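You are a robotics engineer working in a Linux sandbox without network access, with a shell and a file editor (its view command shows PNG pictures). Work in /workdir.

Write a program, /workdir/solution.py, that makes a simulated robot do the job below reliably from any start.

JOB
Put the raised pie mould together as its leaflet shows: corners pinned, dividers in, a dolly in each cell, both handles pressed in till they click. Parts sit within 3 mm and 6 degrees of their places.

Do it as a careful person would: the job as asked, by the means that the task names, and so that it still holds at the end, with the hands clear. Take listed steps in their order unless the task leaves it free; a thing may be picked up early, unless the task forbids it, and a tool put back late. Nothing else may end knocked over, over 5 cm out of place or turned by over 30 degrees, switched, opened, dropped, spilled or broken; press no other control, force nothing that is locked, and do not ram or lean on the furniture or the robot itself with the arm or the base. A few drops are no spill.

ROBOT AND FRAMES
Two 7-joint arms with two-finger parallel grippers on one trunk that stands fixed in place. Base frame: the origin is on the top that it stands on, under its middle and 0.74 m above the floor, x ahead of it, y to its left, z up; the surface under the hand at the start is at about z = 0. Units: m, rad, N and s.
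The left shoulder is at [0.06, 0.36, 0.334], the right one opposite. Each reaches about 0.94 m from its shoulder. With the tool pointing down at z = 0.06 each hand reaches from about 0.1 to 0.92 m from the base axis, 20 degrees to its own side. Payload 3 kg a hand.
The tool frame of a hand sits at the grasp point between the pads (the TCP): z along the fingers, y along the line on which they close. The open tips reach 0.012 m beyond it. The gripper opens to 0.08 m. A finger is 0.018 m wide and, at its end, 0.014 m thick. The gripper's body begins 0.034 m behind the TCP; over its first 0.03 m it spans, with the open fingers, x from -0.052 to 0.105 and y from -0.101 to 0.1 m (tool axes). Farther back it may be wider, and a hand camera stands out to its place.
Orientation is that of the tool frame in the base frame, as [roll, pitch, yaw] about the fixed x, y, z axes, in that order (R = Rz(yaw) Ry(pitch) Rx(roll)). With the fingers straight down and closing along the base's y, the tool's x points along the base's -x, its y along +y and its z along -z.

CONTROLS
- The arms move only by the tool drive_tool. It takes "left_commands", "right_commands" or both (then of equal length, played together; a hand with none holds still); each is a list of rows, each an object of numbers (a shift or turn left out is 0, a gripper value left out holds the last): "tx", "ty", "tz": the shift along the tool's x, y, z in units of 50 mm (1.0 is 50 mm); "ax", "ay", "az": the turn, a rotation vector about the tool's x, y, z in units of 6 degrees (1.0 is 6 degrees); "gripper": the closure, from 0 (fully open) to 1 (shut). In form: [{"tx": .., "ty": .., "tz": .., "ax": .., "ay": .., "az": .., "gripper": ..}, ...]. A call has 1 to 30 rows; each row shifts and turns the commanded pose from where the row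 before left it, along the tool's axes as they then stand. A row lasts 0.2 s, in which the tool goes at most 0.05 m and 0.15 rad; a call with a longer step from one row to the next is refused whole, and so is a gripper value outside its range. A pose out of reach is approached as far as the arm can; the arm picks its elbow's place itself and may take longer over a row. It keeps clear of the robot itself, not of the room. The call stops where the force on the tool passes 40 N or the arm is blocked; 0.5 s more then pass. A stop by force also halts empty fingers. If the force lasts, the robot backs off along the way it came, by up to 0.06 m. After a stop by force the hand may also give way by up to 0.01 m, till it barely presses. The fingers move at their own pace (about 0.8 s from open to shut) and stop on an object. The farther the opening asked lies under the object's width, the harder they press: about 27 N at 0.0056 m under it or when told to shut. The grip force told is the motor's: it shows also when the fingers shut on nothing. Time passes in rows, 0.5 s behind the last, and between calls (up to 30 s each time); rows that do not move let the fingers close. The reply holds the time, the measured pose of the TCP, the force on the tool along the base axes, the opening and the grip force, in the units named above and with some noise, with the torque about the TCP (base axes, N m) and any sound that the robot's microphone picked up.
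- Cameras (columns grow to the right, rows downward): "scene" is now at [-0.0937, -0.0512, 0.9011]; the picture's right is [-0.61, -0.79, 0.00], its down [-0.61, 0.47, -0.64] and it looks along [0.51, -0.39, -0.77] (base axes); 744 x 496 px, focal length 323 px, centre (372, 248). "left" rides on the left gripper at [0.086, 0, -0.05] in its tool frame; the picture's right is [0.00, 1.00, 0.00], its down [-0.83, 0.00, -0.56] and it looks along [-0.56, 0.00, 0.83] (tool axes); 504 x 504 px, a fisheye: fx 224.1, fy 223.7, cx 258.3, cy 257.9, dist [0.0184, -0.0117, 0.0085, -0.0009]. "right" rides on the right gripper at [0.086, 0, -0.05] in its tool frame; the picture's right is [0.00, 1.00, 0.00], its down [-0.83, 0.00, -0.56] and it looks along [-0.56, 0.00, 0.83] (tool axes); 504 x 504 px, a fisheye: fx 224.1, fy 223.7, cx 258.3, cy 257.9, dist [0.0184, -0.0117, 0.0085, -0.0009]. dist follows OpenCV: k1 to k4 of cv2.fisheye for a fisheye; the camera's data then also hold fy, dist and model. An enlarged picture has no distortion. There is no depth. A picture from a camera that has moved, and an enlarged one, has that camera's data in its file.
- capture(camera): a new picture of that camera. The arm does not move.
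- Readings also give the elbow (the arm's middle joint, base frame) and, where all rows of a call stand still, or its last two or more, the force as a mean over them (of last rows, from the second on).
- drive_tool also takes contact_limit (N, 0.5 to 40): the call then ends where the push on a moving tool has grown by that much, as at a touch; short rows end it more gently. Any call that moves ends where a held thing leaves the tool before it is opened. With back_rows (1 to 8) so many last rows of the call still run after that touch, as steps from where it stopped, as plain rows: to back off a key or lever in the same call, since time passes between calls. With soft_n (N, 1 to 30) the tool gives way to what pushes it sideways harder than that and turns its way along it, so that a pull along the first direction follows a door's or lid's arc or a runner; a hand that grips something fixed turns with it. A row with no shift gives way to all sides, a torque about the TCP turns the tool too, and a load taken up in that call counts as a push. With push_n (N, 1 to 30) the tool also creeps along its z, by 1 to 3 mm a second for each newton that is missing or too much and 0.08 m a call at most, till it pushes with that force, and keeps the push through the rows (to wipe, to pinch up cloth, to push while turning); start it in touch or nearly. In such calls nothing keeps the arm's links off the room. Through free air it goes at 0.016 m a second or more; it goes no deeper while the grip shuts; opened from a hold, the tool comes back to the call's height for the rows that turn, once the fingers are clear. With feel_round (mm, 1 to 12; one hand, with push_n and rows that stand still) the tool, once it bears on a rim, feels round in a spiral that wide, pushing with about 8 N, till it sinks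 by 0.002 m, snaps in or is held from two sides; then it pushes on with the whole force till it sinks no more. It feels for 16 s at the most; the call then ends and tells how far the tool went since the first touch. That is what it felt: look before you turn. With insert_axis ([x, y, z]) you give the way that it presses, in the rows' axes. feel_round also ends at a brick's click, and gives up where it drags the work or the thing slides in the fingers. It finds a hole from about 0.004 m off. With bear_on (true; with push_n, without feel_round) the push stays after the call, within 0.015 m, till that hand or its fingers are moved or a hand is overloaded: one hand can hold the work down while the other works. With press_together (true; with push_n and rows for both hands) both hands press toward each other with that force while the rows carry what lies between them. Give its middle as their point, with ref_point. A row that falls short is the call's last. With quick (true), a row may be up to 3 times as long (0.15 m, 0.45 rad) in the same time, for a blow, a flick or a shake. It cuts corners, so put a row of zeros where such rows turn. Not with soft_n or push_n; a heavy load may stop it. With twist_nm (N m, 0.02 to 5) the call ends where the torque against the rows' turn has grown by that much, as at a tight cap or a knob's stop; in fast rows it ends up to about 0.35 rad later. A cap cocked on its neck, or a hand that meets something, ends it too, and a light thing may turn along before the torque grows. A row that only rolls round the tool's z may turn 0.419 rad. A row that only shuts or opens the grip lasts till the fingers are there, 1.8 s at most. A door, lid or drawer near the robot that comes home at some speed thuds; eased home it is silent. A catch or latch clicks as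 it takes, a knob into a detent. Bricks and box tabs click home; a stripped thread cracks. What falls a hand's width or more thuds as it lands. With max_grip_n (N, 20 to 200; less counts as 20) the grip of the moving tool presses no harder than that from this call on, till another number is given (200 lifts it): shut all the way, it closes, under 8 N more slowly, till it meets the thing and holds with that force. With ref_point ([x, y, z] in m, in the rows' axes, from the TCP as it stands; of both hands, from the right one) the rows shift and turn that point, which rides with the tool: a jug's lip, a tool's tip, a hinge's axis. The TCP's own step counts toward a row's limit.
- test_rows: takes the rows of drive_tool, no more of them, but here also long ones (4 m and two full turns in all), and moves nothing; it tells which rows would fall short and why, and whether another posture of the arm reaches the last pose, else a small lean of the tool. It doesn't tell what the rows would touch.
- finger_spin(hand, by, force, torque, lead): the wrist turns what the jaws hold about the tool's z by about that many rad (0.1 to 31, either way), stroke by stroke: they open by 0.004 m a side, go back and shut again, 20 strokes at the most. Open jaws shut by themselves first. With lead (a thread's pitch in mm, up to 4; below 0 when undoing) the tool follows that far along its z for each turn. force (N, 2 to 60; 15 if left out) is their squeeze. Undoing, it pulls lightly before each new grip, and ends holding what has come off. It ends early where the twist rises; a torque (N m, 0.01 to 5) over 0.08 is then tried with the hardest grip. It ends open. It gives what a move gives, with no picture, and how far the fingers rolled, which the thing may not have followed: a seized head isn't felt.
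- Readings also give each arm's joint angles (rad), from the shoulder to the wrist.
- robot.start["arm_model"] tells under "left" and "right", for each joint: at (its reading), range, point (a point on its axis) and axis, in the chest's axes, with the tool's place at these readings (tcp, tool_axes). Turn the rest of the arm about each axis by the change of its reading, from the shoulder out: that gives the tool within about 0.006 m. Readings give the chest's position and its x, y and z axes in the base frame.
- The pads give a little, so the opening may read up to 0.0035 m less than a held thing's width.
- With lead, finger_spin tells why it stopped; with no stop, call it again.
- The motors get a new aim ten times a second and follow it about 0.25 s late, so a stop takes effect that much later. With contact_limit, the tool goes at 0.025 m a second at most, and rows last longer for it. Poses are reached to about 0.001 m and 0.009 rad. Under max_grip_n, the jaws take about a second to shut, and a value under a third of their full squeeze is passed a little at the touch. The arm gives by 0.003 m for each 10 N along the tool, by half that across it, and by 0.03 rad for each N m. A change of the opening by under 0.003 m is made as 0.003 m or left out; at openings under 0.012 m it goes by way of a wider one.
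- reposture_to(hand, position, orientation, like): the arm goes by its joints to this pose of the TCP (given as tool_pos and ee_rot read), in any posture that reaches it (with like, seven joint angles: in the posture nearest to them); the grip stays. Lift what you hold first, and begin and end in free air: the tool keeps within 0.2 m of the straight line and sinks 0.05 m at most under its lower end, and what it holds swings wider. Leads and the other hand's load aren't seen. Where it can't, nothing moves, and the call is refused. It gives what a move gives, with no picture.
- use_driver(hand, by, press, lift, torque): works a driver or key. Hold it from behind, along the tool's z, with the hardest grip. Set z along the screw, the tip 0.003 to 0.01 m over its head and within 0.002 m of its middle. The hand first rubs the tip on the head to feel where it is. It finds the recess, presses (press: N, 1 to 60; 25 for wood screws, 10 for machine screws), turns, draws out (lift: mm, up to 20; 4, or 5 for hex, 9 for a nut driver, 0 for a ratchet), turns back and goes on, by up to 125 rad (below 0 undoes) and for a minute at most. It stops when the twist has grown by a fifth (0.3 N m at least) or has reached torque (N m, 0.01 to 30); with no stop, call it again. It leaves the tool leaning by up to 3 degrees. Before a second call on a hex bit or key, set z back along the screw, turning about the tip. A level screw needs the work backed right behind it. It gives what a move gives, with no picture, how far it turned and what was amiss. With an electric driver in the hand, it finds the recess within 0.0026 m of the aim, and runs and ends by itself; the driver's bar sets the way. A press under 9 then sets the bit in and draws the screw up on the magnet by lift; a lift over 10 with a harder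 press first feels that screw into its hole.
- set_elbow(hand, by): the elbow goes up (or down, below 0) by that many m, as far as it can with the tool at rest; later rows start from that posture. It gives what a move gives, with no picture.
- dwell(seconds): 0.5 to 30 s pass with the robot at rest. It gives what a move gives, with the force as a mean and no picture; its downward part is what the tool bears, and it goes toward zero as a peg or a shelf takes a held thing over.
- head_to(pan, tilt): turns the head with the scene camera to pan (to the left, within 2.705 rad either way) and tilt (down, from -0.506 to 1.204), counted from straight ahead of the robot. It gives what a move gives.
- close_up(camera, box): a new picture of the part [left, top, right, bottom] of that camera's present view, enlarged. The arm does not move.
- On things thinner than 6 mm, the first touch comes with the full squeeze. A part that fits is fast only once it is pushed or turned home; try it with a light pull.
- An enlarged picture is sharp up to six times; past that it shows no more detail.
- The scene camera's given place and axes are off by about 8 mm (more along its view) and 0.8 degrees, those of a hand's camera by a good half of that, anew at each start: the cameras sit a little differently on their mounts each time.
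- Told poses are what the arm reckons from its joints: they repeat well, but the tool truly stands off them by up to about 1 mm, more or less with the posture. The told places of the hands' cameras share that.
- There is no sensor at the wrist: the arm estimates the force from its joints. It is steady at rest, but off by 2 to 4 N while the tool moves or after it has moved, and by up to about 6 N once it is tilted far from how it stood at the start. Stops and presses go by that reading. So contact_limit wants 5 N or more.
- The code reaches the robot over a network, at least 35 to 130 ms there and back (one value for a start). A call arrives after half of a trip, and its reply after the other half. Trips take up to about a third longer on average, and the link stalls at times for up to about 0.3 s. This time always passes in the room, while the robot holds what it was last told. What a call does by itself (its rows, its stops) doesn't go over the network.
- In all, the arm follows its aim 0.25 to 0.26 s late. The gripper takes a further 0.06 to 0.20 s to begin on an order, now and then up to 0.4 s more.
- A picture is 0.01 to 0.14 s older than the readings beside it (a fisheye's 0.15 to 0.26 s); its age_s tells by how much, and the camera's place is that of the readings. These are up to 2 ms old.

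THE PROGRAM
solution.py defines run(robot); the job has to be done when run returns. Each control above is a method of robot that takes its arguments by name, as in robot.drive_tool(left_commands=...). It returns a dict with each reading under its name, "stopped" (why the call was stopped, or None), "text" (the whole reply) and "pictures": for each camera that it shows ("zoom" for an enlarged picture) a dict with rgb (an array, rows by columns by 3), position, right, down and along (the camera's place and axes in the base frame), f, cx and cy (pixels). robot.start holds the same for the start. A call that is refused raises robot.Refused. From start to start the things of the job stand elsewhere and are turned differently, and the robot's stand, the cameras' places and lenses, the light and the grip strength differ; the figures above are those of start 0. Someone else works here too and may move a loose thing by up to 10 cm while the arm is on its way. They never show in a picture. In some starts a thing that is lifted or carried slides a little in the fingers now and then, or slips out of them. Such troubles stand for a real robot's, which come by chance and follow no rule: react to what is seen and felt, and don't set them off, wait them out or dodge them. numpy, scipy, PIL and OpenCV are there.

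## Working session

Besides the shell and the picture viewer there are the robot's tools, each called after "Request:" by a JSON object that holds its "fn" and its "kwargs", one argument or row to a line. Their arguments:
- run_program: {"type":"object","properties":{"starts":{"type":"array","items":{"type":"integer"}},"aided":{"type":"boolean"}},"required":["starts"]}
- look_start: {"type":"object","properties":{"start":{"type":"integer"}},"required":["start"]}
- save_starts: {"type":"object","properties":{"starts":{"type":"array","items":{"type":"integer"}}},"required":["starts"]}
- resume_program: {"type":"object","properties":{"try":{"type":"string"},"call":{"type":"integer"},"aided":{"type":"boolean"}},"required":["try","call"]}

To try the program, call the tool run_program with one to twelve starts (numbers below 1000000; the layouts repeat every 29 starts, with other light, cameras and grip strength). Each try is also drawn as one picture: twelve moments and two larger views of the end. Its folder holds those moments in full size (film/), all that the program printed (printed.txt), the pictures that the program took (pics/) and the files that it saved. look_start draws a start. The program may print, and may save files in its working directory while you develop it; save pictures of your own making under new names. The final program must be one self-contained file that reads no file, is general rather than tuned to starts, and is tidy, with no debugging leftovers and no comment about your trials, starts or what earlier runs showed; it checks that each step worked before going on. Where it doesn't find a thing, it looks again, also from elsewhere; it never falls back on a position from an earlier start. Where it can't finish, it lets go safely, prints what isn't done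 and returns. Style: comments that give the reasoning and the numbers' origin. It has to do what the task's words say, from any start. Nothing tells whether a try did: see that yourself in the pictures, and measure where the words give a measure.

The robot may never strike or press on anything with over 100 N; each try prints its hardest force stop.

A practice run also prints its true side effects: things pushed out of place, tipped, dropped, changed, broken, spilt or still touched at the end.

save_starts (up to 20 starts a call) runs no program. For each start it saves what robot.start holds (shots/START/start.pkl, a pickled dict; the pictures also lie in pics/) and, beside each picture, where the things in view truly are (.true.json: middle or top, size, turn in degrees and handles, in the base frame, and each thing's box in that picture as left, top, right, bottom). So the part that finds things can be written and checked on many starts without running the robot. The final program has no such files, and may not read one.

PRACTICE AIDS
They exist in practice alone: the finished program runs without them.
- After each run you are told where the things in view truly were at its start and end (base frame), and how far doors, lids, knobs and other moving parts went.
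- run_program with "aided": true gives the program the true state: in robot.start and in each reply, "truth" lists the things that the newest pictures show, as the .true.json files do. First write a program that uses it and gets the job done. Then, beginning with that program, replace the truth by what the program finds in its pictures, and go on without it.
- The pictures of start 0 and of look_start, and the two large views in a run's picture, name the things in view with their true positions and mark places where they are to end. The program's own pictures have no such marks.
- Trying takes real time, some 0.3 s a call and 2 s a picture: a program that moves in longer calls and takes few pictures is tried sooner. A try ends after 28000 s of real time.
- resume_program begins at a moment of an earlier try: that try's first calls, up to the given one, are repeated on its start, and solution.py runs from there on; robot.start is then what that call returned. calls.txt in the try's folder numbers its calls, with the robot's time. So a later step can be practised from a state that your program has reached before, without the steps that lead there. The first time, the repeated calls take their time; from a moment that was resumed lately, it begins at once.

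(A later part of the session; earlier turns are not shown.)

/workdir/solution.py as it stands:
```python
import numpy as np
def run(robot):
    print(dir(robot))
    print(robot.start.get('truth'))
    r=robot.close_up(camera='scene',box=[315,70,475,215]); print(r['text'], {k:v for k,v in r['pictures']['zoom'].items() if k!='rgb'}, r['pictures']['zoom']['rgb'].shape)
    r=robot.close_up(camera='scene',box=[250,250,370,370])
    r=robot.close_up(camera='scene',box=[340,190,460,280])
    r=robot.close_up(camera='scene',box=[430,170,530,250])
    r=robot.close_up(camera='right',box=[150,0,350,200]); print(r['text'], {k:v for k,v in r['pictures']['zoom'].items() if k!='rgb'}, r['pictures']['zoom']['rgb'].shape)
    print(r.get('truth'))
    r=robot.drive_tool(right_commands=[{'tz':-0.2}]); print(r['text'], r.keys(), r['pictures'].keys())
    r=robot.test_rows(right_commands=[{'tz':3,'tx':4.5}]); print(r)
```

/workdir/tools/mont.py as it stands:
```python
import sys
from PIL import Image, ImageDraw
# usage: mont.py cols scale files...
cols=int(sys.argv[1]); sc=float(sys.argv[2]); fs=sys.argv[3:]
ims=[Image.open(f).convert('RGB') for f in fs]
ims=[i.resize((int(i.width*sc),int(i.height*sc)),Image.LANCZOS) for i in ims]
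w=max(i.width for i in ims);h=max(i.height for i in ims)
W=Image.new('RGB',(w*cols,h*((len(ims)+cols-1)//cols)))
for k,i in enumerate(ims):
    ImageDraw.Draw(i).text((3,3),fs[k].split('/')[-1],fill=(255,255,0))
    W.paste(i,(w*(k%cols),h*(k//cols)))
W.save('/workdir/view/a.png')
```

View /workdir/view/a.png

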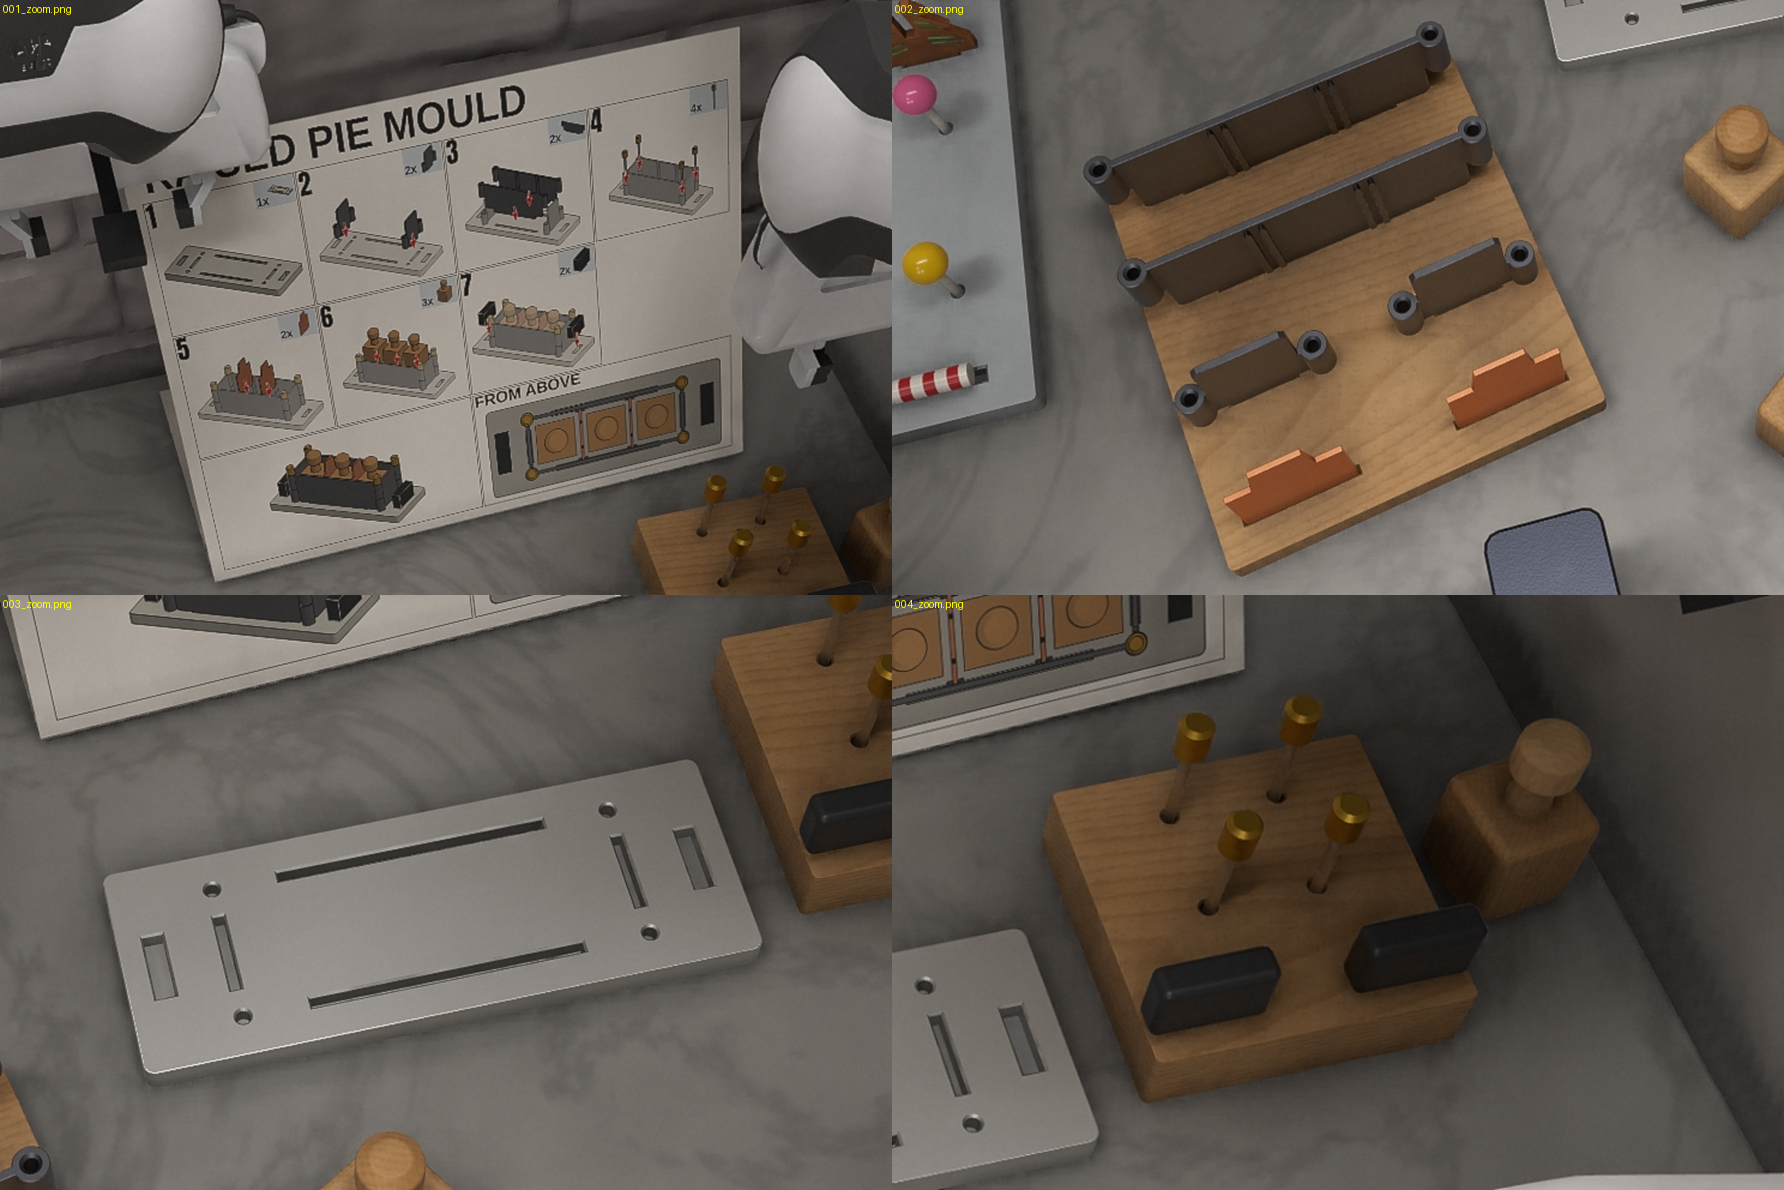

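View /workdir/runs/003_start4/film.png

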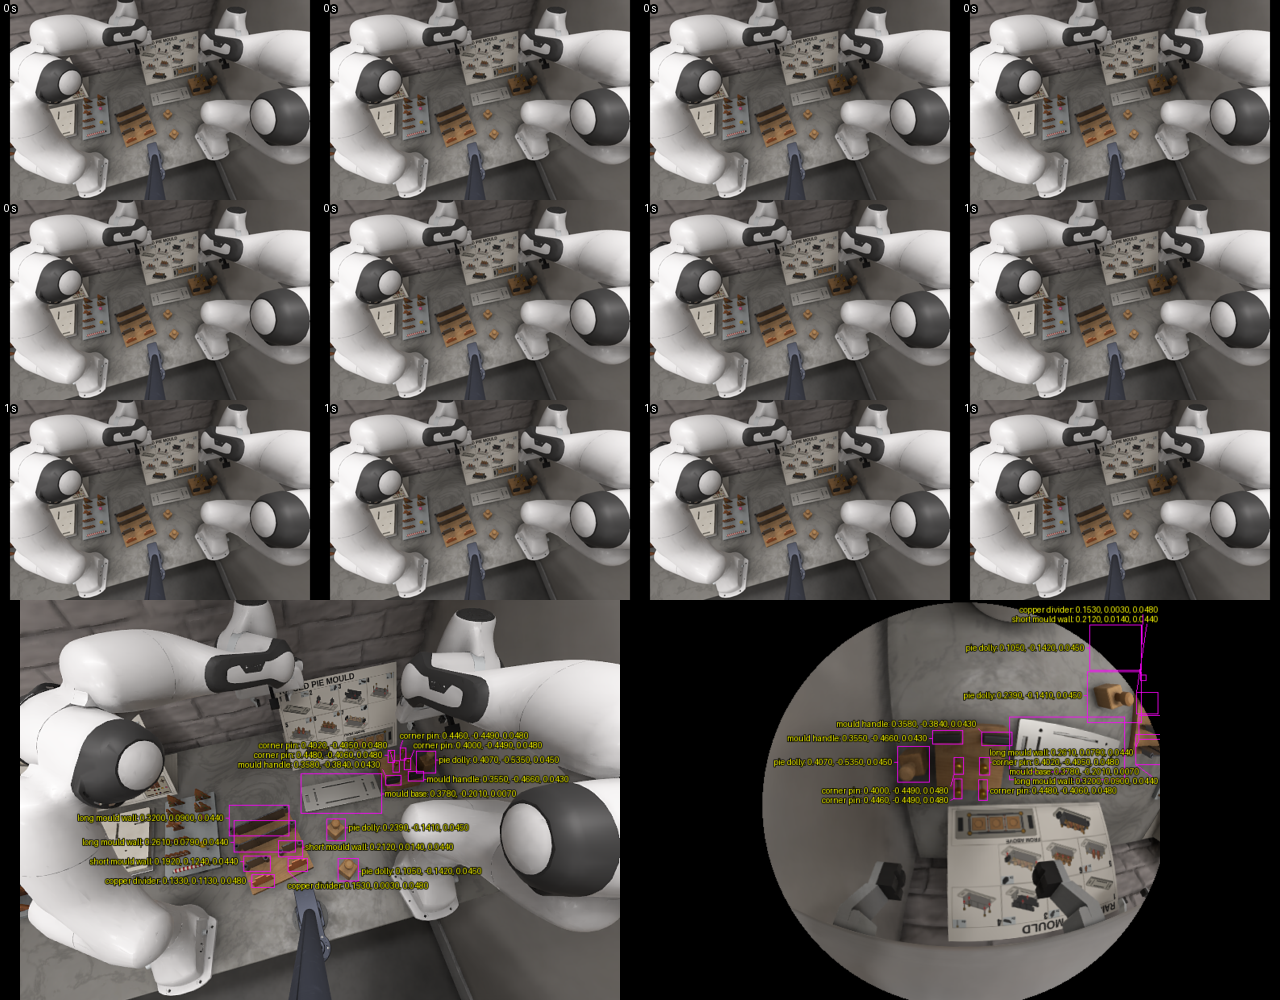

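View /workdir/runs/003_start4/pics/005_zoom.png

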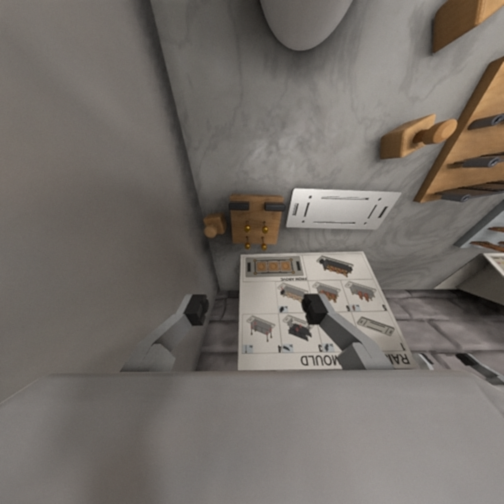

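```bash
cd /workdir; mkdir -p exp; cat > exp/lib.py <<'E'
import numpy as np, pickle, cv2, time
from scipy.spatial.transform import Rotation as Rot
np.set_printoptions(precision=4,suppress=True,linewidth=200)
def down(yaw):
    "tool down; yaw = heading of tool x (camera side)"
    c,s=np.cos(yaw),np.sin(yaw)
    return np.array([[c,s,0],[s,-c,0],[0,0,-1.]])
class Bot:
    def __init__(s,robot):
        s.robot=robot; s.r=dict(robot.start); s.shots=[]
    def call(s,name,**k):
        r=getattr(s.robot,name)(**k); s.r.update(r); return r
    def pose(s,h):
        return np.array(s.r[h+'_tool_pos']),Rot.from_euler('xyz',s.r[h+'_ee_rot']).as_matrix()
    def q(s,h): return np.array(s.r[h+'_joint angles'])
    def rows(s,h,wps,step=0.04,astep=0.14):
        p,R=s.pose(h); out=[]
        for p1,R1 in wps:
            p1=np.array(p1,float); R1=R if R1 is None else R1
            w=Rot.from_matrix(R.T@R1).as_rotvec(); d=p1-p
            n=max(1,int(np.ceil(max(np.linalg.norm(d)/step,np.linalg.norm(w)/astep))))
            for i in range(n):
                t=R.T@d/n/0.05; a=w/n/np.radians(6)
                out.append(dict(zip(('tx','ty','tz','ax','ay','az'),map(float,[*t,*a]))))
                R=R@Rot.from_rotvec(w/n).as_matrix()
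            p=p1
        return out
    def drive(s,h,rows,**k):
        for i in range(0,len(rows),30):
            r=s.call('drive_tool',**{h+'_commands':rows[i:i+30]},**k)
            if r['stopped']: print('STOP',r['stopped']); break
        return r
    def move(s,h,p,R=None,step=0.04,still=1,**k):
        return s.drive(h,s.rows(h,[(p,R)],step)+[{'tx':0}]*still,**k)
    def grip(s,h,gap,**k):
        return s.drive(h,[{'gripper':float(np.clip(1-gap/0.08,0,1))}],**k)
    def cam(s,h):
        p,R=s.pose(h)
        return p+R@np.array([0.086,0,-0.05]), R@np.array([[0,-.8272,-.562],[1,0,0],[0,-.562,.8272]])
    def zoom(s,h,pts,tag='',m=6):
        c,C=s.cam(h); P=(np.array(pts)-c)@C; pic=s.robot.start['pictures'][h]
        r=np.hypot(P[:,0],P[:,1]); th=np.arctan2(r,P[:,2])
        u=pic['cx']+pic['f']*th*P[:,0]/r; v=pic['cy']+pic['f']*th*P[:,1]/r
        box=[int(max(0,u.min()-m)),int(max(0,v.min()-m)),int(min(504,u.max()+m)),int(min(504,v.max()+m))]
        return s.zoombox(h,box,tag)
    def zoombox(s,h,box,tag=''):
        r=s.call('close_up',camera=h,box=box); pic=dict(r['pictures']['zoom'])
        pic.update(tag=tag,hand=h,box=box,read={k:v for k,v in s.r.items() if k not in('pictures','text','arm_model')}); s.shots.append(pic); return pic
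    def cap(s,h,tag=''):
        r=s.call('capture',camera=h); pic=dict(r['pictures'][h])
        pic.update(tag=tag,hand=h,box=None,keys=list(r),read={k:v for k,v in s.r.items() if k not in('pictures','text','arm_model')}); s.shots.append(pic); return pic
    def save(s): pickle.dump(s.shots,open('shots.pkl','wb'))
    def show(s,h,tag=''):
        r=s.r; print(tag,'t',r['time'],r[h+'_tool_pos'],r[h+'_ee_rot'],'F',r[h+'_wrist_force'],'T',r[h+'_wrist_torque'],'gap',r[h+'_finger_gap'],r[h+'_grip_force'],'q',r[h+'_joint angles'])
def corners(t):
    a=np.radians(t['yaw']);u=np.array([np.cos(a),np.sin(a),0]);v=np.array([-u[1],u[0],0]);c=np.array(t['centre']);S=t['size']
    return [c+i*u*S[0]/2+j*v*S[1]/2+[0,0,k*S[2]/2] for i in(-1,1) for j in(-1,1) for k in(-1,1)]
E
cat > exp/e1.py <<'E'
def run(robot):
    b=Bot(robot); T=robot.start['truth']; h='right'
    get=lambda n:[t for t in T if t['name']==n]
    b.move('left',[0.35,0.45,0.35],down(np.pi)); b.show('left')
    B=get('mould base')[0]; c=np.array(B['centre'])
    for yaw,dx,dy,z in ((180,0.08,0,0.16),(180,0.07,0.06,0.11),(180,0.07,-0.06,0.11),(225,0.06,0.05,0.12),(270,0.0,0.08,0.14),(315,0.0,0.08,0.14),(355,-0.02,0.05,0.14),(270,0.0,0.08,0.2),(180,0.03,0.03,0.14),(100,0.06,-0.04,0.14)):
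        p=c*[1,1,0]+[dx,dy,z]
        b.move(h,p,down(np.radians(yaw))); b.show(h,str(p))
        pic=b.zoom(h,corners(B),'base'); print(pic['box'],pic['f'],pic['cx'],pic['cy'])
        for e in(-1,1):
            pic=b.zoom(h,corners(dict(centre=c+[0,e*0.095,0],size=[0.085,0.1,0.014],yaw=-90)),'baseend',2)
    print(b.cap(h)['keys'])
    # small steps: commanded or measured?
    for i in range(4):
        b.drive(h,[{'tx':0}]); b.show(h,'zero')
    for i in range(5):
        b.drive(h,[{'tx':0.006}]); b.show(h,'0.3mm')
    for i in range(5):
        b.drive(h,[{'tx':-0.006}]); b.show(h,'-0.3mm')
    for i in range(4):
        b.drive(h,[{'az':0.03}]); b.show(h,'3mrad')
    for i in range(4):
        b.drive(h,[{'ay':0.03}]); b.show(h,'3mrad y')
    b.save()
E
cat exp/lib.py exp/e1.py > solution.py
```

```text
(no output)
```

Request:
{"fn": "run_program", "kwargs": {
  "starts": [5],
  "aided": true
}}

```text
start 5: the program ran to its end; ended at 49 s after 64 calls; force stops 0; side effects: none; picture: runs/004_start5/film.png
truly, at the start (base frame, m): mould base middle [0.33, -0.205, 0.007], turned -90.0 degrees; long mould wall middle [0.409, 0.062, 0.044], turned -94.0 degrees; short mould wall middle [0.353, 0.123, 0.044], turned -94.0 degrees; copper divider middle [0.293, 0.127, 0.048], turned -94.0 degrees; long mould wall middle [0.468, 0.057, 0.044], turned -94.0 degrees; short mould wall middle [0.344, 0.011, 0.044], turned -94.0 degrees; copper divider middle [0.285, 0.016, 0.048], turned -94.0 degrees; corner pin middle [0.374, -0.464, 0.048], turned -97.0 degrees; corner pin middle [0.368, -0.507, 0.048], turned -97.0 degrees; corner pin middle [0.42, -0.469, 0.048], turned -97.0 degrees; corner pin middle [0.414, -0.512, 0.048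], turned -97.0 degrees; pie dolly middle [0.199, -0.164, 0.045], turned 170.0 degrees; pie dolly middle [0.203, -0.236, 0.045], turned -117.0 degrees; pie dolly middle [0.239, -0.477, 0.045], turned 109.0 degrees; mould handle middle [0.332, -0.44, 0.043], turned -7.0 degrees; mould handle middle [0.322, -0.521, 0.043], turned -7.0 degrees
truly, at the end (base frame, m): mould base middle [0.33, -0.205, 0.007], turned -90.0 degrees; long mould wall middle [0.409, 0.062, 0.044], turned -94.0 degrees; short mould wall middle [0.353, 0.123, 0.044], turned -94.0 degrees; copper divider middle [0.293, 0.127, 0.048], turned -94.0 degrees; long mould wall middle [0.468, 0.057, 0.044], turned -94.0 degrees; short mould wall middle [0.344, 0.011, 0.044], turned -94.0 degrees; copper divider middle [0.285, 0.016, 0.048], turned -94.0 degrees; corner pin middle [0.374, -0.464, 0.048], turned -97.0 degrees; corner pin middle [0.368, -0.507, 0.048], turned -97.0 degrees; corner pin middle [0.42, -0.469, 0.048], turned -97.0 degrees; corner pin middle [0.414, -0.512, 0.048], turned -97.0 degrees; pie dolly middle [0.199, -0.164, 0.045], turned 170.0 degrees; pie dolly middle [0.203, -0.236, 0.045], turned -117.0 degrees; pie dolly middle [0.239, -0.477, 0.045], turned 109.0 degrees; mould handle middle [0.332, -0.44, 0.043], turned -7.0 degrees; mould handle middle [0.322, -0.521, 0.043], turned -7.0 degrees
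1.3, 0.1] T [0.23, 0.0, -0.04] gap 0.0799 0.0 q [-0.524, -0.29, 0.986, 2.864, 0.532, 0.501, 1.363]
0.3mm t 37.9 [0.389, -0.2442, 0.1399] [3.142, -0.005, 1.744] F [0.3, -1.2, 0.1] T [0.23, 0.0, -0.03] gap 0.0799 0.1 q [-0.524, -0.29, 0.986, 2.864, 0.532, 0.501, 1.363]
-0.3mm t 38.8 [0.389, -0.2442, 0.1399] [3.142, -0.005, 1.744] F [0.2, -1.2, 0.1] T [0.23, 0.0, -0.03] gap 0.0799 0.2 q [-0.524, -0.29, 0.986, 2.864, 0.532, 0.501, 1.363]
-0.3mm t 39.6 [0.389, -0.2442, 0.1399] [3.142, -0.005, 1.744] F [0.3, -1.2, 0.1] T [0.23, 0.0, -0.04] gap 0.0799 0.0 q [-0.524, -0.29, 0.986, 2.864, 0.532, 0.501, 1.363]
-0.3mm t 40.5 [0.389, -0.2442, 0.1399] [3.142, -0.005, 1.744] F [0.3, -1.2, 0.1] T [0.23, 0.0, -0.04] gap 0.0799 0.1 q [-0.524, -0.29, 0.986, 2.864, 0.532, 0.501, 1.363]
-0.3mm t 41.4 [0.39, -0.2449, 0.1397] [3.142, -0.005, 1.744] F [-0.1, -1.4, 0.4] T [0.17, -0.01, 0.03] gap 0.0799 0.0 q [-0.527, -0.288, 0.986, 2.862, 0.529, 0.501, 1.363]
-0.3mm t 42.2 [0.3895, -0.2456, 0.1397] [3.142, -0.005, 1.744] F [-0.4, -0.9, 0.1] T [0.11, -0.03, 0.01] gap 0.0799 0.0 q [-0.525, -0.29, 0.983, 2.864, 0.532, 0.501, 1.36]
3mrad t 43.0 [0.3895, -0.2456, 0.1397] [3.142, -0.005, 1.744] F [-0.4, -1.0, 0.2] T [0.13, -0.04, 0.01] gap 0.0799 0.2 q [-0.525, -0.29, 0.983, 2.864, 0.532, 0.501, 1.36]
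3mrad t 43.9 [0.3895, -0.2456, 0.1396] [-3.142, -0.005, 1.735] F [0.2, -0.9, 0.2] T [0.04, 0.02, 0.02] gap 0.0799 0.1 q [-0.527, -0.29, 0.984, 2.864, 0.532, 0.501, 1.368]
3mrad t 44.7 [0.3895, -0.2456, 0.1396] [-3.142, -0.005, 1.735] F [0.2, -0.9, 0.2] T [0.05, 0.02, 0.02] gap 0.0799 0.1 q [-0.527, -0.29, 0.984, 2.864, 0.532, 0.501, 1.368]
3mrad t 45.6 [0.3895, -0.2456, 0.1396] [-3.142, -0.005, 1.735] F [0.2, -0.9, 0.2] T [0.04, 0.02, 0.02] gap 0.0799 0.0 q [-0.527, -0.29, 0.984, 2.864, 0.532, 0.501, 1.368]
3mrad y t 46.4 [0.3895, -0.2456, 0.1396] [-3.142, -0.005, 1.735] F [0.3, -0.9, 0.3] T [0.04, 0.03, 0.02] gap 0.0799 0.1 q [-0.527, -0.29, 0.984, 2.864, 0.532, 0.501, 1.368]
3mrad y t 47.2 [0.3895, -0.2456, 0.1396] [-3.142, -0.005, 1.735] F [0.3, -0.9, 0.2] T [0.05, 0.02, 0.02] gap 0.0799 0.1 q [-0.527, -0.29, 0.984, 2.864, 0.532, 0.501, 1.368]
3mrad y t 48.0 [0.3894, -0.2457, 0.1395] [3.141, -0.017, 1.725] F [0.0, -0.5, 0.8] T [-0.03, 0.0, 0.12] gap 0.0799 0.0 q [-0.52, -0.286, 0.974, 2.864, 0.548, 0.501, 1.36]
3mrad y t 48.9 [0.3896, -0.2457, 0.1397] [-3.142, -0.014, 1.728] F [-0.5, -0.5, 0.4] T [-0.07, -0.14, 0.04] gap 0.0799 0.0 q [-0.522, -0.288, 0.976, 2.864, 0.545, 0.501, 1.363]
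```

```bash
cd /workdir; head -31 runs/004_start5/printed.txt | cut -c1-260; python3 tools/mont.py 4 1 runs/004_start5/pics/00[1-9]_zoom.png runs/004_start5/pics/01[0-2]_zoom.png; ls runs/004_start5/pics | head -20
```

```text
 t 3.4 [0.3497, 0.4495, 0.3496] [3.141, 0.002, 3.14] F [-1.3, 0.6, 1.0] T [-0.16, -0.24, -0.06] gap 0.0799 0.1 q [0.208, -0.899, -0.433, 2.723, -0.349, 1.286, 0.028]
[ 0.41  -0.205  0.16 ] t 5.8 [0.4095, -0.2042, 0.1602] [3.142, 0.0, -3.141] F [-0.7, -1.1, -0.6] T [0.36, -0.18, 0.19] gap 0.0799 0.0 q [0.002, -0.173, 0.447, 2.775, 0.147, 0.529, 0.316]
[104, 93, 411, 201] 241.7 253.8 419.2
[ 0.4   -0.145  0.11 ] t 7.5 [0.4001, -0.1455, 0.1104] [-3.14, -0.002, -3.14] F [0.7, -0.7, 1.0] T [0.03, 0.05, 0.06] gap 0.0799 0.1 q [0.017, 0.058, 0.527, 2.721, -0.082, 0.374, 0.62]
[29, 82, 382, 235] 171.1 366.7 366.7
[ 0.4   -0.265  0.11 ] t 9.4 [0.3997, -0.2652, 0.1099] [3.14, -0.002, -3.141] F [0.6, -0.7, -0.4] T [-0.02, 0.03, 0.07] gap 0.0799 0.0 q [-0.103, -0.063, 0.394, 2.875, 0.079, 0.328, 0.216]
[135, 82, 487, 236] 171.3 136.5 367.2
[ 0.39  -0.155  0.12 ] t 12.0 [0.3907, -0.1545, 0.1202] [-3.136, 0.003, -2.361] F [-0.1, -0.9, -0.8] T [-0.03, 0.05, 0.03] gap 0.0799 0.1 q [0.063, -0.014, 0.497, 2.766, 0.007, 0.384, -0.227]
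[88, 0, 419, 291] 117.5 251.8 251.8
[ 0.33  -0.125  0.14 ] t 14.4 [0.3302, -0.1258, 0.1398] [3.14, 0.0, -1.566] F [-0.1, -0.6, -0.2] T [0.07, -0.04, 0.07] gap 0.0799 0.0 q [0.269, -0.178, 0.492, 2.857, 0.195, 0.449, -0.998]
[187, 0, 331, 282] 117.5 251.8 251.8
[ 0.33  -0.125  0.14 ] t 16.9 [0.33, -0.1251, 0.1397] [3.14, 0.002, -0.786] F [0.3, -1.0, -0.2] T [0.06, -0.01, 0.01] gap 0.0799 0.0 q [0.377, -0.168, 0.372, 2.857, 0.143, 0.447, -1.74]
[170, 27, 461, 296] 178.7 120.7 383.0
[ 0.31  -0.155  0.14 ] t 19.3 [0.3102, -0.1543, 0.1407] [-3.136, 0.002, -0.093] F [0.7, -0.6, -0.2] T [0.09, 0.14, 0.04] gap 0.0799 0.1 q [0.466, -0.269, 0.269, 2.964, 0.175, 0.44, -2.482]
[143, 145, 452, 266] 261.5 161.9 345.3
[ 0.33  -0.125  0.2  ] t 22.8 [0.3292, -0.1249, 0.1995] [-3.141, -0.007, -1.566] F [0.4, -1.2, 0.2] T [0.11, 0.07, -0.16] gap 0.0799 0.1 q [0.218, -0.401, 0.557, 2.82, 0.319, 0.695, -1.086]
[202, 9, 315, 253] 253.2 251.4 509.3
[ 0.36  -0.175  0.14 ] t 26.5 [0.3602, -0.1748, 0.1399] [-3.14, 0.002, -3.14] F [-0.4, -1.0, 0.4] T [0.12, -0.07, 0.0] gap 0.0799 0.0 q [-0.164, -0.234, 0.806, 2.864, 0.374, 0.468, 0.291]
[75, 136, 392, 252] 255.2 309.5 358.4
[ 0.39  -0.245  0.14 ] t 29.7 [0.3897, -0.2456, 0.1398] [3.141, -0.005, 1.742] F [-0.5, -1.1, 0.6] T [0.14, -0.05, -0.06] gap 0.0799 0.1 q [-0.525, -0.291, 0.983, 2.864, 0.532, 0.501, 1.361]
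[144, 10, 292, 308] 209.4 448.8 448.8
['stopped', 'text', 'taken', 'truth', 'pictures']
zero t 31.2 [0.3896, -0.2456, 0.1398] [3.142, -0.005, 1.744] F [-0.5, -1.1, 0.6] T [0.14, -0.06, -0.07] gap 0.0799 0.1 q [-0.525, -0.291, 0.983, 2.864, 0.532, 0.501, 1.36]
zero t 32.0 [0.3896, -0.2456, 0.1398] [3.142, -0.005, 1.744] F [-0.5, -1.1, 0.6] T [0.15, -0.05, -0.07] gap 0.0799 0.0 q [-0.525, -0.291, 0.983, 2.864, 0.532, 0.501, 1.36]
zero t 32.9 [0.3896, -0.2456, 0.1398] [3.142, -0.005, 1.744] F [-0.4, -1.1, 0.6] T [0.15, -0.05, -0.06] gap 0.0799 0.0 q [-0.525, -0.291, 0.983, 2.864, 0.532, 0.501, 1.36]
zero t 33.7 [0.3896, -0.2456, 0.1398] [3.142, -0.005, 1.744] F [-0.5, -1.1, 0.7] T [0.15, -0.05, -0.06] gap 0.0799 0.1 q [-0.525, -0.291, 0.983, 2.864, 0.532, 0.501, 1.36]
0.3mm t 34.5 [0.3896, -0.2456, 0.1398] [3.142, -0.005, 1.744] F [-0.4, -1.1, 0.6] T [0.15, -0.05, -0.06] gap 0.0799 0.0 q [-0.525, -0.291, 0.983, 2.864, 0.532, 0.501, 1.36]
0.3mm t 35.4 [0.3898, -0.2446, 0.1397] [3.142, -0.005, 1.744] F [0.1, -0.3, 0.1] T [0.13, 0.0, -0.02] gap 0.0799 0.1 q [-0.527, -0.288, 0.986, 2.862, 0.529, 0.501, 1.363]
0.3mm t 36.2 [0.389, -0.2442, 0.14] [3.142, -0.005, 1.744] F [0.2, -1.2, 0.1] T [0.22, 0.0, -0.04] gap 0.0799 0.2 q [-0.524, -0.29, 0.986, 2.864, 0.532, 0.501, 1.363]
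0.3mm t 37.1 [0.389, -0.2441, 0.1399] [3.142, -0.005, 1.744] F [0.2, -1.3, 0.1] T [0.23, 0.0, -0.04] gap 0.0799 0.0 q [-0.524, -0.29, 0.986, 2.864, 0.532, 0.501, 1.363]
0.3mm t 37.9 [0.389, -0.2442, 0.1399] [3.142, -0.005, 1.744] F [0.3, -1.2, 0.1] T [0.23, 0.0, -0.03] gap 0.0799 0.1 q [-0.524, -0.29, 0.986, 2.864, 0.532, 0.501, 1.363]
000_left.json
000_left.png
000_right.json
000_right.png
000_scene.json
000_scene.png
004_zoom.json
004_zoom.png
005_zoom.json
005_zoom.png
006_zoom.json
006_zoom.png
008_zoom.json
008_zoom.png
009_zoom.json
009_zoom.png
010_zoom.json
010_zoom.png
012_zoom.json
012_zoom.png
```

View /workdir/view/a.png

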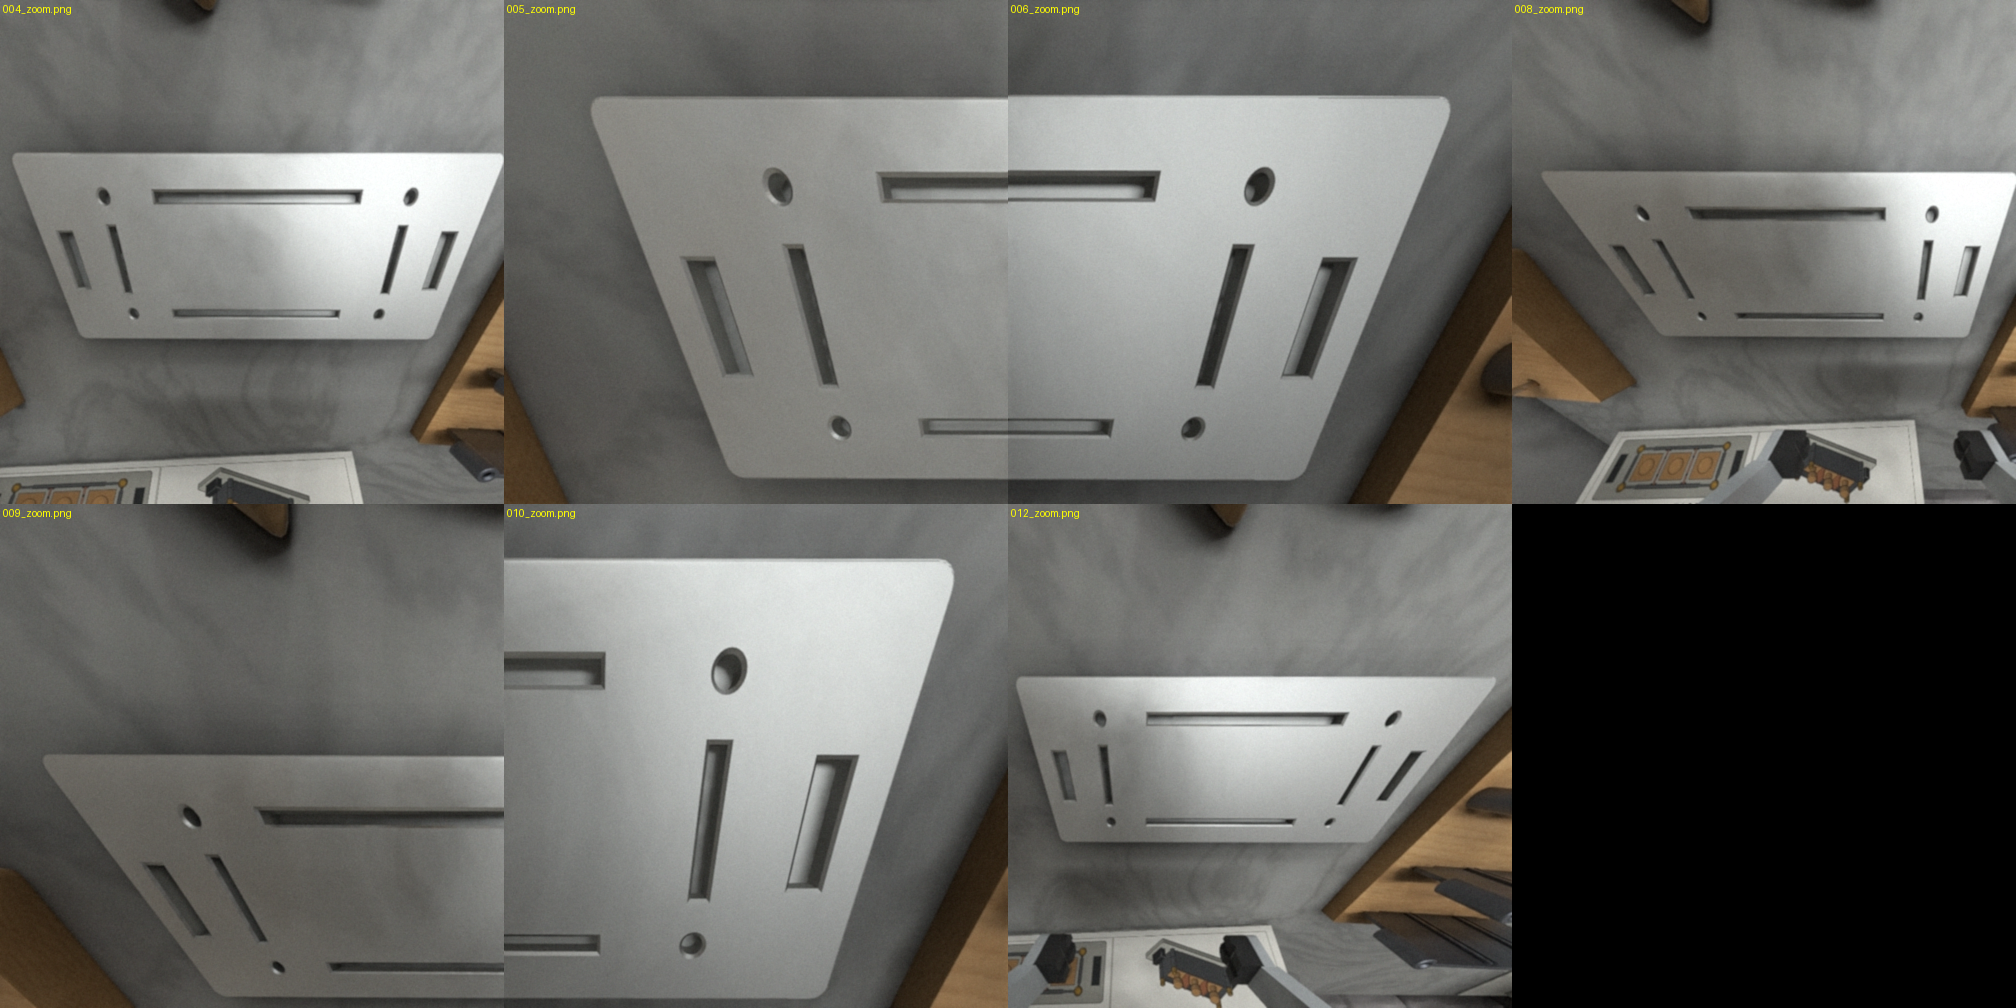

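```bash
cd /workdir; cat > exp/e2.py <<'E'
def run(robot):
    b=Bot(robot); T=robot.start['truth']; h='right'
    get=lambda n:[t for t in T if t['name']==n]
    b.move('left',[0.35,0.45,0.35],down(np.pi)); b.show('left')
    L=get('long mould wall');S=get('short mould wall');D=get('copper divider');P=get('corner pin');H=get('mould handle');Y=get('pie dolly')
    rack=dict(centre=[0.377,0.064,0.04],size=[0.22,0.26,0.08],yaw=-94)
    for yaw,p in ((180,[0.44,-0.48,0.16]),(180,[0.36,-0.48,0.13]),(90,[0.38,-0.48,0.13])):
        b.move(h,p,down(np.radians(yaw))); b.show(h,str(p))
        b.zoom(h,sum([corners(t) for t in P+H],[]),'block',25)
        b.zoom(h,sum([corners(t) for t in P],[]),'pins',5)
        b.zoom(h,corners(H[0]),'handle',10)
    for yaw,p in ((180,[0.35,-0.18,0.14]),(90,[0.30,-0.2,0.14])):
        b.move(h,p,down(np.radians(yaw))); b.show(h,str(p))
        b.zoom(h,corners(Y[0]),'dolly',8)
    for yaw,p in ((180,[0.44,0.06,0.2]),(180,[0.33,0.03,0.13]),(270,[0.38,0.0,0.14]),(350,[0.42,0.03,0.14])):
        b.move(h,p,down(np.radians(yaw))); b.show(h,str(p))
        b.zoom(h,corners(rack),'rack',0)
        b.zoom(h,corners(S[1]),'short',8)
        b.zoom(h,corners(L[0]),'long',8)
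        b.zoom(h,corners(D[1]),'div',8)
    b.move(h,[0.38,0.0,0.2],down(np.radians(270)))
    for t,z,gap in ((S[1],0.068,0.03),(L[0],0.068,0.03),(D[1],0.078,0.03),(H[0],0.052,0.04),(P[0],0.081,0.03)):
        yaw=t['yaw']%180+180
        if 'handle' in t['name']: yaw=t['yaw']%180+90
        c=np.array(t['centre'])*[1,1,0]; R=down(np.radians(yaw))
        b.move(h,c+[0,0,0.2],R); b.grip(h,gap); b.move(h,c+[0,0,z+.03],R); b.move(h,c+[0,0,z],R,contact_limit=8); b.show(h,'at')
        b.zoombox(h,[180,220,340,400],'pre')
        b.grip(h,0); b.show(h,'shut'); b.move(h,c+[0,0,z+.04],R,step=0.01); b.move(h,c+[0,0,0.2],R); b.show(h,'up')
        b.move(h,[0.36,-0.1,0.22],down(np.pi))
        b.cap(h,'held'); b.zoombox(h,[180,220,340,400],'held')
        b.move('left',[0.36,0.0,0.33],down(np.pi/2)@Rot.from_rotvec([0,-0.6,0]).as_matrix()) if 0 else None
        b.move('left',[0.36,0.07,0.19],down(np.pi/2)@Rot.from_rotvec([0,-0.7,0]).as_matrix()); b.show('left')
        b.zoom('left',corners(dict(centre=[0.36,-0.1,0.22-z+t['centre'][2]],size=[max(t['size'][:2]),0.02,t['size'][2]],yaw=0)),'side',8)
        b.move('left',[0.35,0.45,0.35],down(np.pi*.75))
        b.move(h,c+[0,0,0.2],R); b.move(h,c+[0,0,z+.035],R); b.move(h,c+[0,0,z-0.002],R,contact_limit=8); b.show(h,'back'); b.grip(h,gap); b.move(h,c+[0,0,0.2],R)
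    b.save()
E
cat exp/lib.py exp/e2.py > solution.py
```

```text
(no output)
```

Request:
{"fn": "run_program", "kwargs": {
  "starts": [5],
  "aided": true
}}

```text
start 5: the program ran to its end; ended at 184 s after 133 calls; force stops 0; side effects: pressed on wall right with the arm or base; picture: runs/005_start5/film.png
truly, at the start (base frame, m): mould base middle [0.33, -0.205, 0.007], turned -90.0 degrees; long mould wall middle [0.409, 0.062, 0.044], turned -94.0 degrees; short mould wall middle [0.353, 0.123, 0.044], turned -94.0 degrees; copper divider middle [0.293, 0.127, 0.048], turned -94.0 degrees; long mould wall middle [0.468, 0.057, 0.044], turned -94.0 degrees; short mould wall middle [0.344, 0.011, 0.044], turned -94.0 degrees; copper divider middle [0.285, 0.016, 0.048], turned -94.0 degrees; corner pin middle [0.374, -0.464, 0.048], turned -97.0 degrees; corner pin middle [0.368, -0.507, 0.048], turned -97.0 degrees; corner pin middle [0.42, -0.469, 0.048], turned -97.0 degrees; corner pin middle [0.414, -0.512, 0.048], turned -97.0 degrees; pie dolly middle [0.199, -0.164, 0.045], turned 170.0 degrees; pie dolly middle [0.203, -0.236, 0.045], turned -117.0 degrees; pie dolly middle [0.239, -0.477, 0.045], turned 109.0 degrees; mould handle middle [0.332, -0.44, 0.043], turned -7.0 degrees; mould handle middle [0.322, -0.521, 0.043], turned -7.0 degrees
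truly, at the end (base frame, m): mould base middle [0.33, -0.205, 0.007], turned -90.0 degrees; long mould wall middle [0.409, 0.062, 0.044], turned -94.0 degrees; short mould wall middle [0.353, 0.123, 0.044], turned -94.0 degrees; copper divider middle [0.293, 0.127, 0.048], turned -94.0 degrees; long mould wall middle [0.468, 0.057, 0.044], turned -94.0 degrees; short mould wall middle [0.344, 0.011, 0.044], turned -94.0 degrees; copper divider middle [0.287, 0.016, 0.048], turned -94.0 degrees; corner pin middle [0.374, -0.464, 0.048], turned -97.0 degrees; corner pin middle [0.368, -0.507, 0.048], turned -97.0 degrees; corner pin middle [0.42, -0.469, 0.048], turned -97.0 degrees; corner pin middle [0.414, -0.512, 0.048], turned -97.0 degrees; pie dolly middle [0.199, -0.164, 0.045], turned 170.0 degrees; pie dolly middle [0.203, -0.236, 0.045], turned -117.0 degrees; pie dolly middle [0.239, -0.477, 0.045], turned 109.0 degrees; mould handle middle [0.332, -0.44, 0.043], turned -7.0 degrees; mould handle middle [0.322, -0.521, 0.043], turned -7.0 degrees
 commanded pose is now the measured one
STOP stopped in row 1 (right hand): the arm was blocked (forearm on something outside); the commanded pose is now the measured one
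back t 150.7 [0.3463, -0.2181, 0.1891] [-3.129, -0.012, -2.615] F [0.3, -1.3, 1.2] T [0.2, 0.11, -0.03] gap 0.0 23.5 q [-2.086, 0.548, 2.435, 2.922, -0.543, 0.742, 0.323]
STOP stopped in row 2 (right hand): the arm was blocked (forearm on something outside); the commanded pose is now the measured one
STOP stopped in row 2 (right hand): the arm was blocked (forearm on something outside); the commanded pose is now the measured one
STOP stopped in row 2 (right hand): the arm was blocked (forearm on something outside); the commanded pose is now the measured one
STOP stopped in row 1 (right hand): the arm was blocked (forearm on something outside); the commanded pose is now the measured one
at t 160.8 [0.3476, -0.2704, 0.1722] [-3.122, -0.035, -2.405] F [0.0, -0.5, -0.3] T [0.2, -0.04, 0.07] gap 0.03 0.2 q [-2.278, 0.541, 2.45, 2.976, -0.585, 0.71, -0.016]
shut t 162.3 [0.3476, -0.2703, 0.1722] [-3.121, -0.035, -2.403] F [0.1, -0.6, -0.2] T [0.2, -0.03, 0.06] gap 0.0 23.6 q [-2.276, 0.541, 2.45, 2.976, -0.586, 0.71, -0.016]
STOP stopped in row 3 (right hand): the arm was blocked (forearm on something outside); the commanded pose is now the measured one
STOP stopped in row 2 (right hand): the arm was blocked (forearm on something outside); the commanded pose is now the measured one
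up t 165.2 [0.3487, -0.2846, 0.1679] [-3.119, -0.04, -2.349] F [0.0, -0.9, 0.3] T [0.17, 0.06, 0.02] gap 0.0 23.2 q [-2.313, 0.538, 2.433, 2.985, -0.613, 0.702, -0.098]
 t 170.8 [0.3599, 0.07, 0.1902] [3.139, 0.703, 1.569] F [0.2, 0.4, -0.6] T [-0.14, 0.07, -0.03] gap 0.0799 0.1 q [1.915, -0.693, -1.566, 2.885, -0.511, 0.042, -0.794]
STOP stopped in row 5 (right hand): the arm was blocked (forearm on something outside); the commanded pose is now the measured one
STOP stopped in row 2 (right hand): the arm was blocked (forearm on something outside); the commanded pose is now the measured one
STOP stopped in row 1 (right hand): the arm was blocked (forearm on something outside); the commanded pose is now the measured one
back t 180.9 [0.3589, -0.2261, 0.1907] [-3.124, -0.024, -2.602] F [0.4, -0.3, 0.7] T [-0.03, 0.02, -0.14] gap 0.0 23.8 q [-2.07, 0.532, 2.393, 2.887, -0.555, 0.764, 0.284]
STOP stopped in row 2 (right hand): the arm was blocked (forearm on something outside); the commanded pose is now the measured one
```

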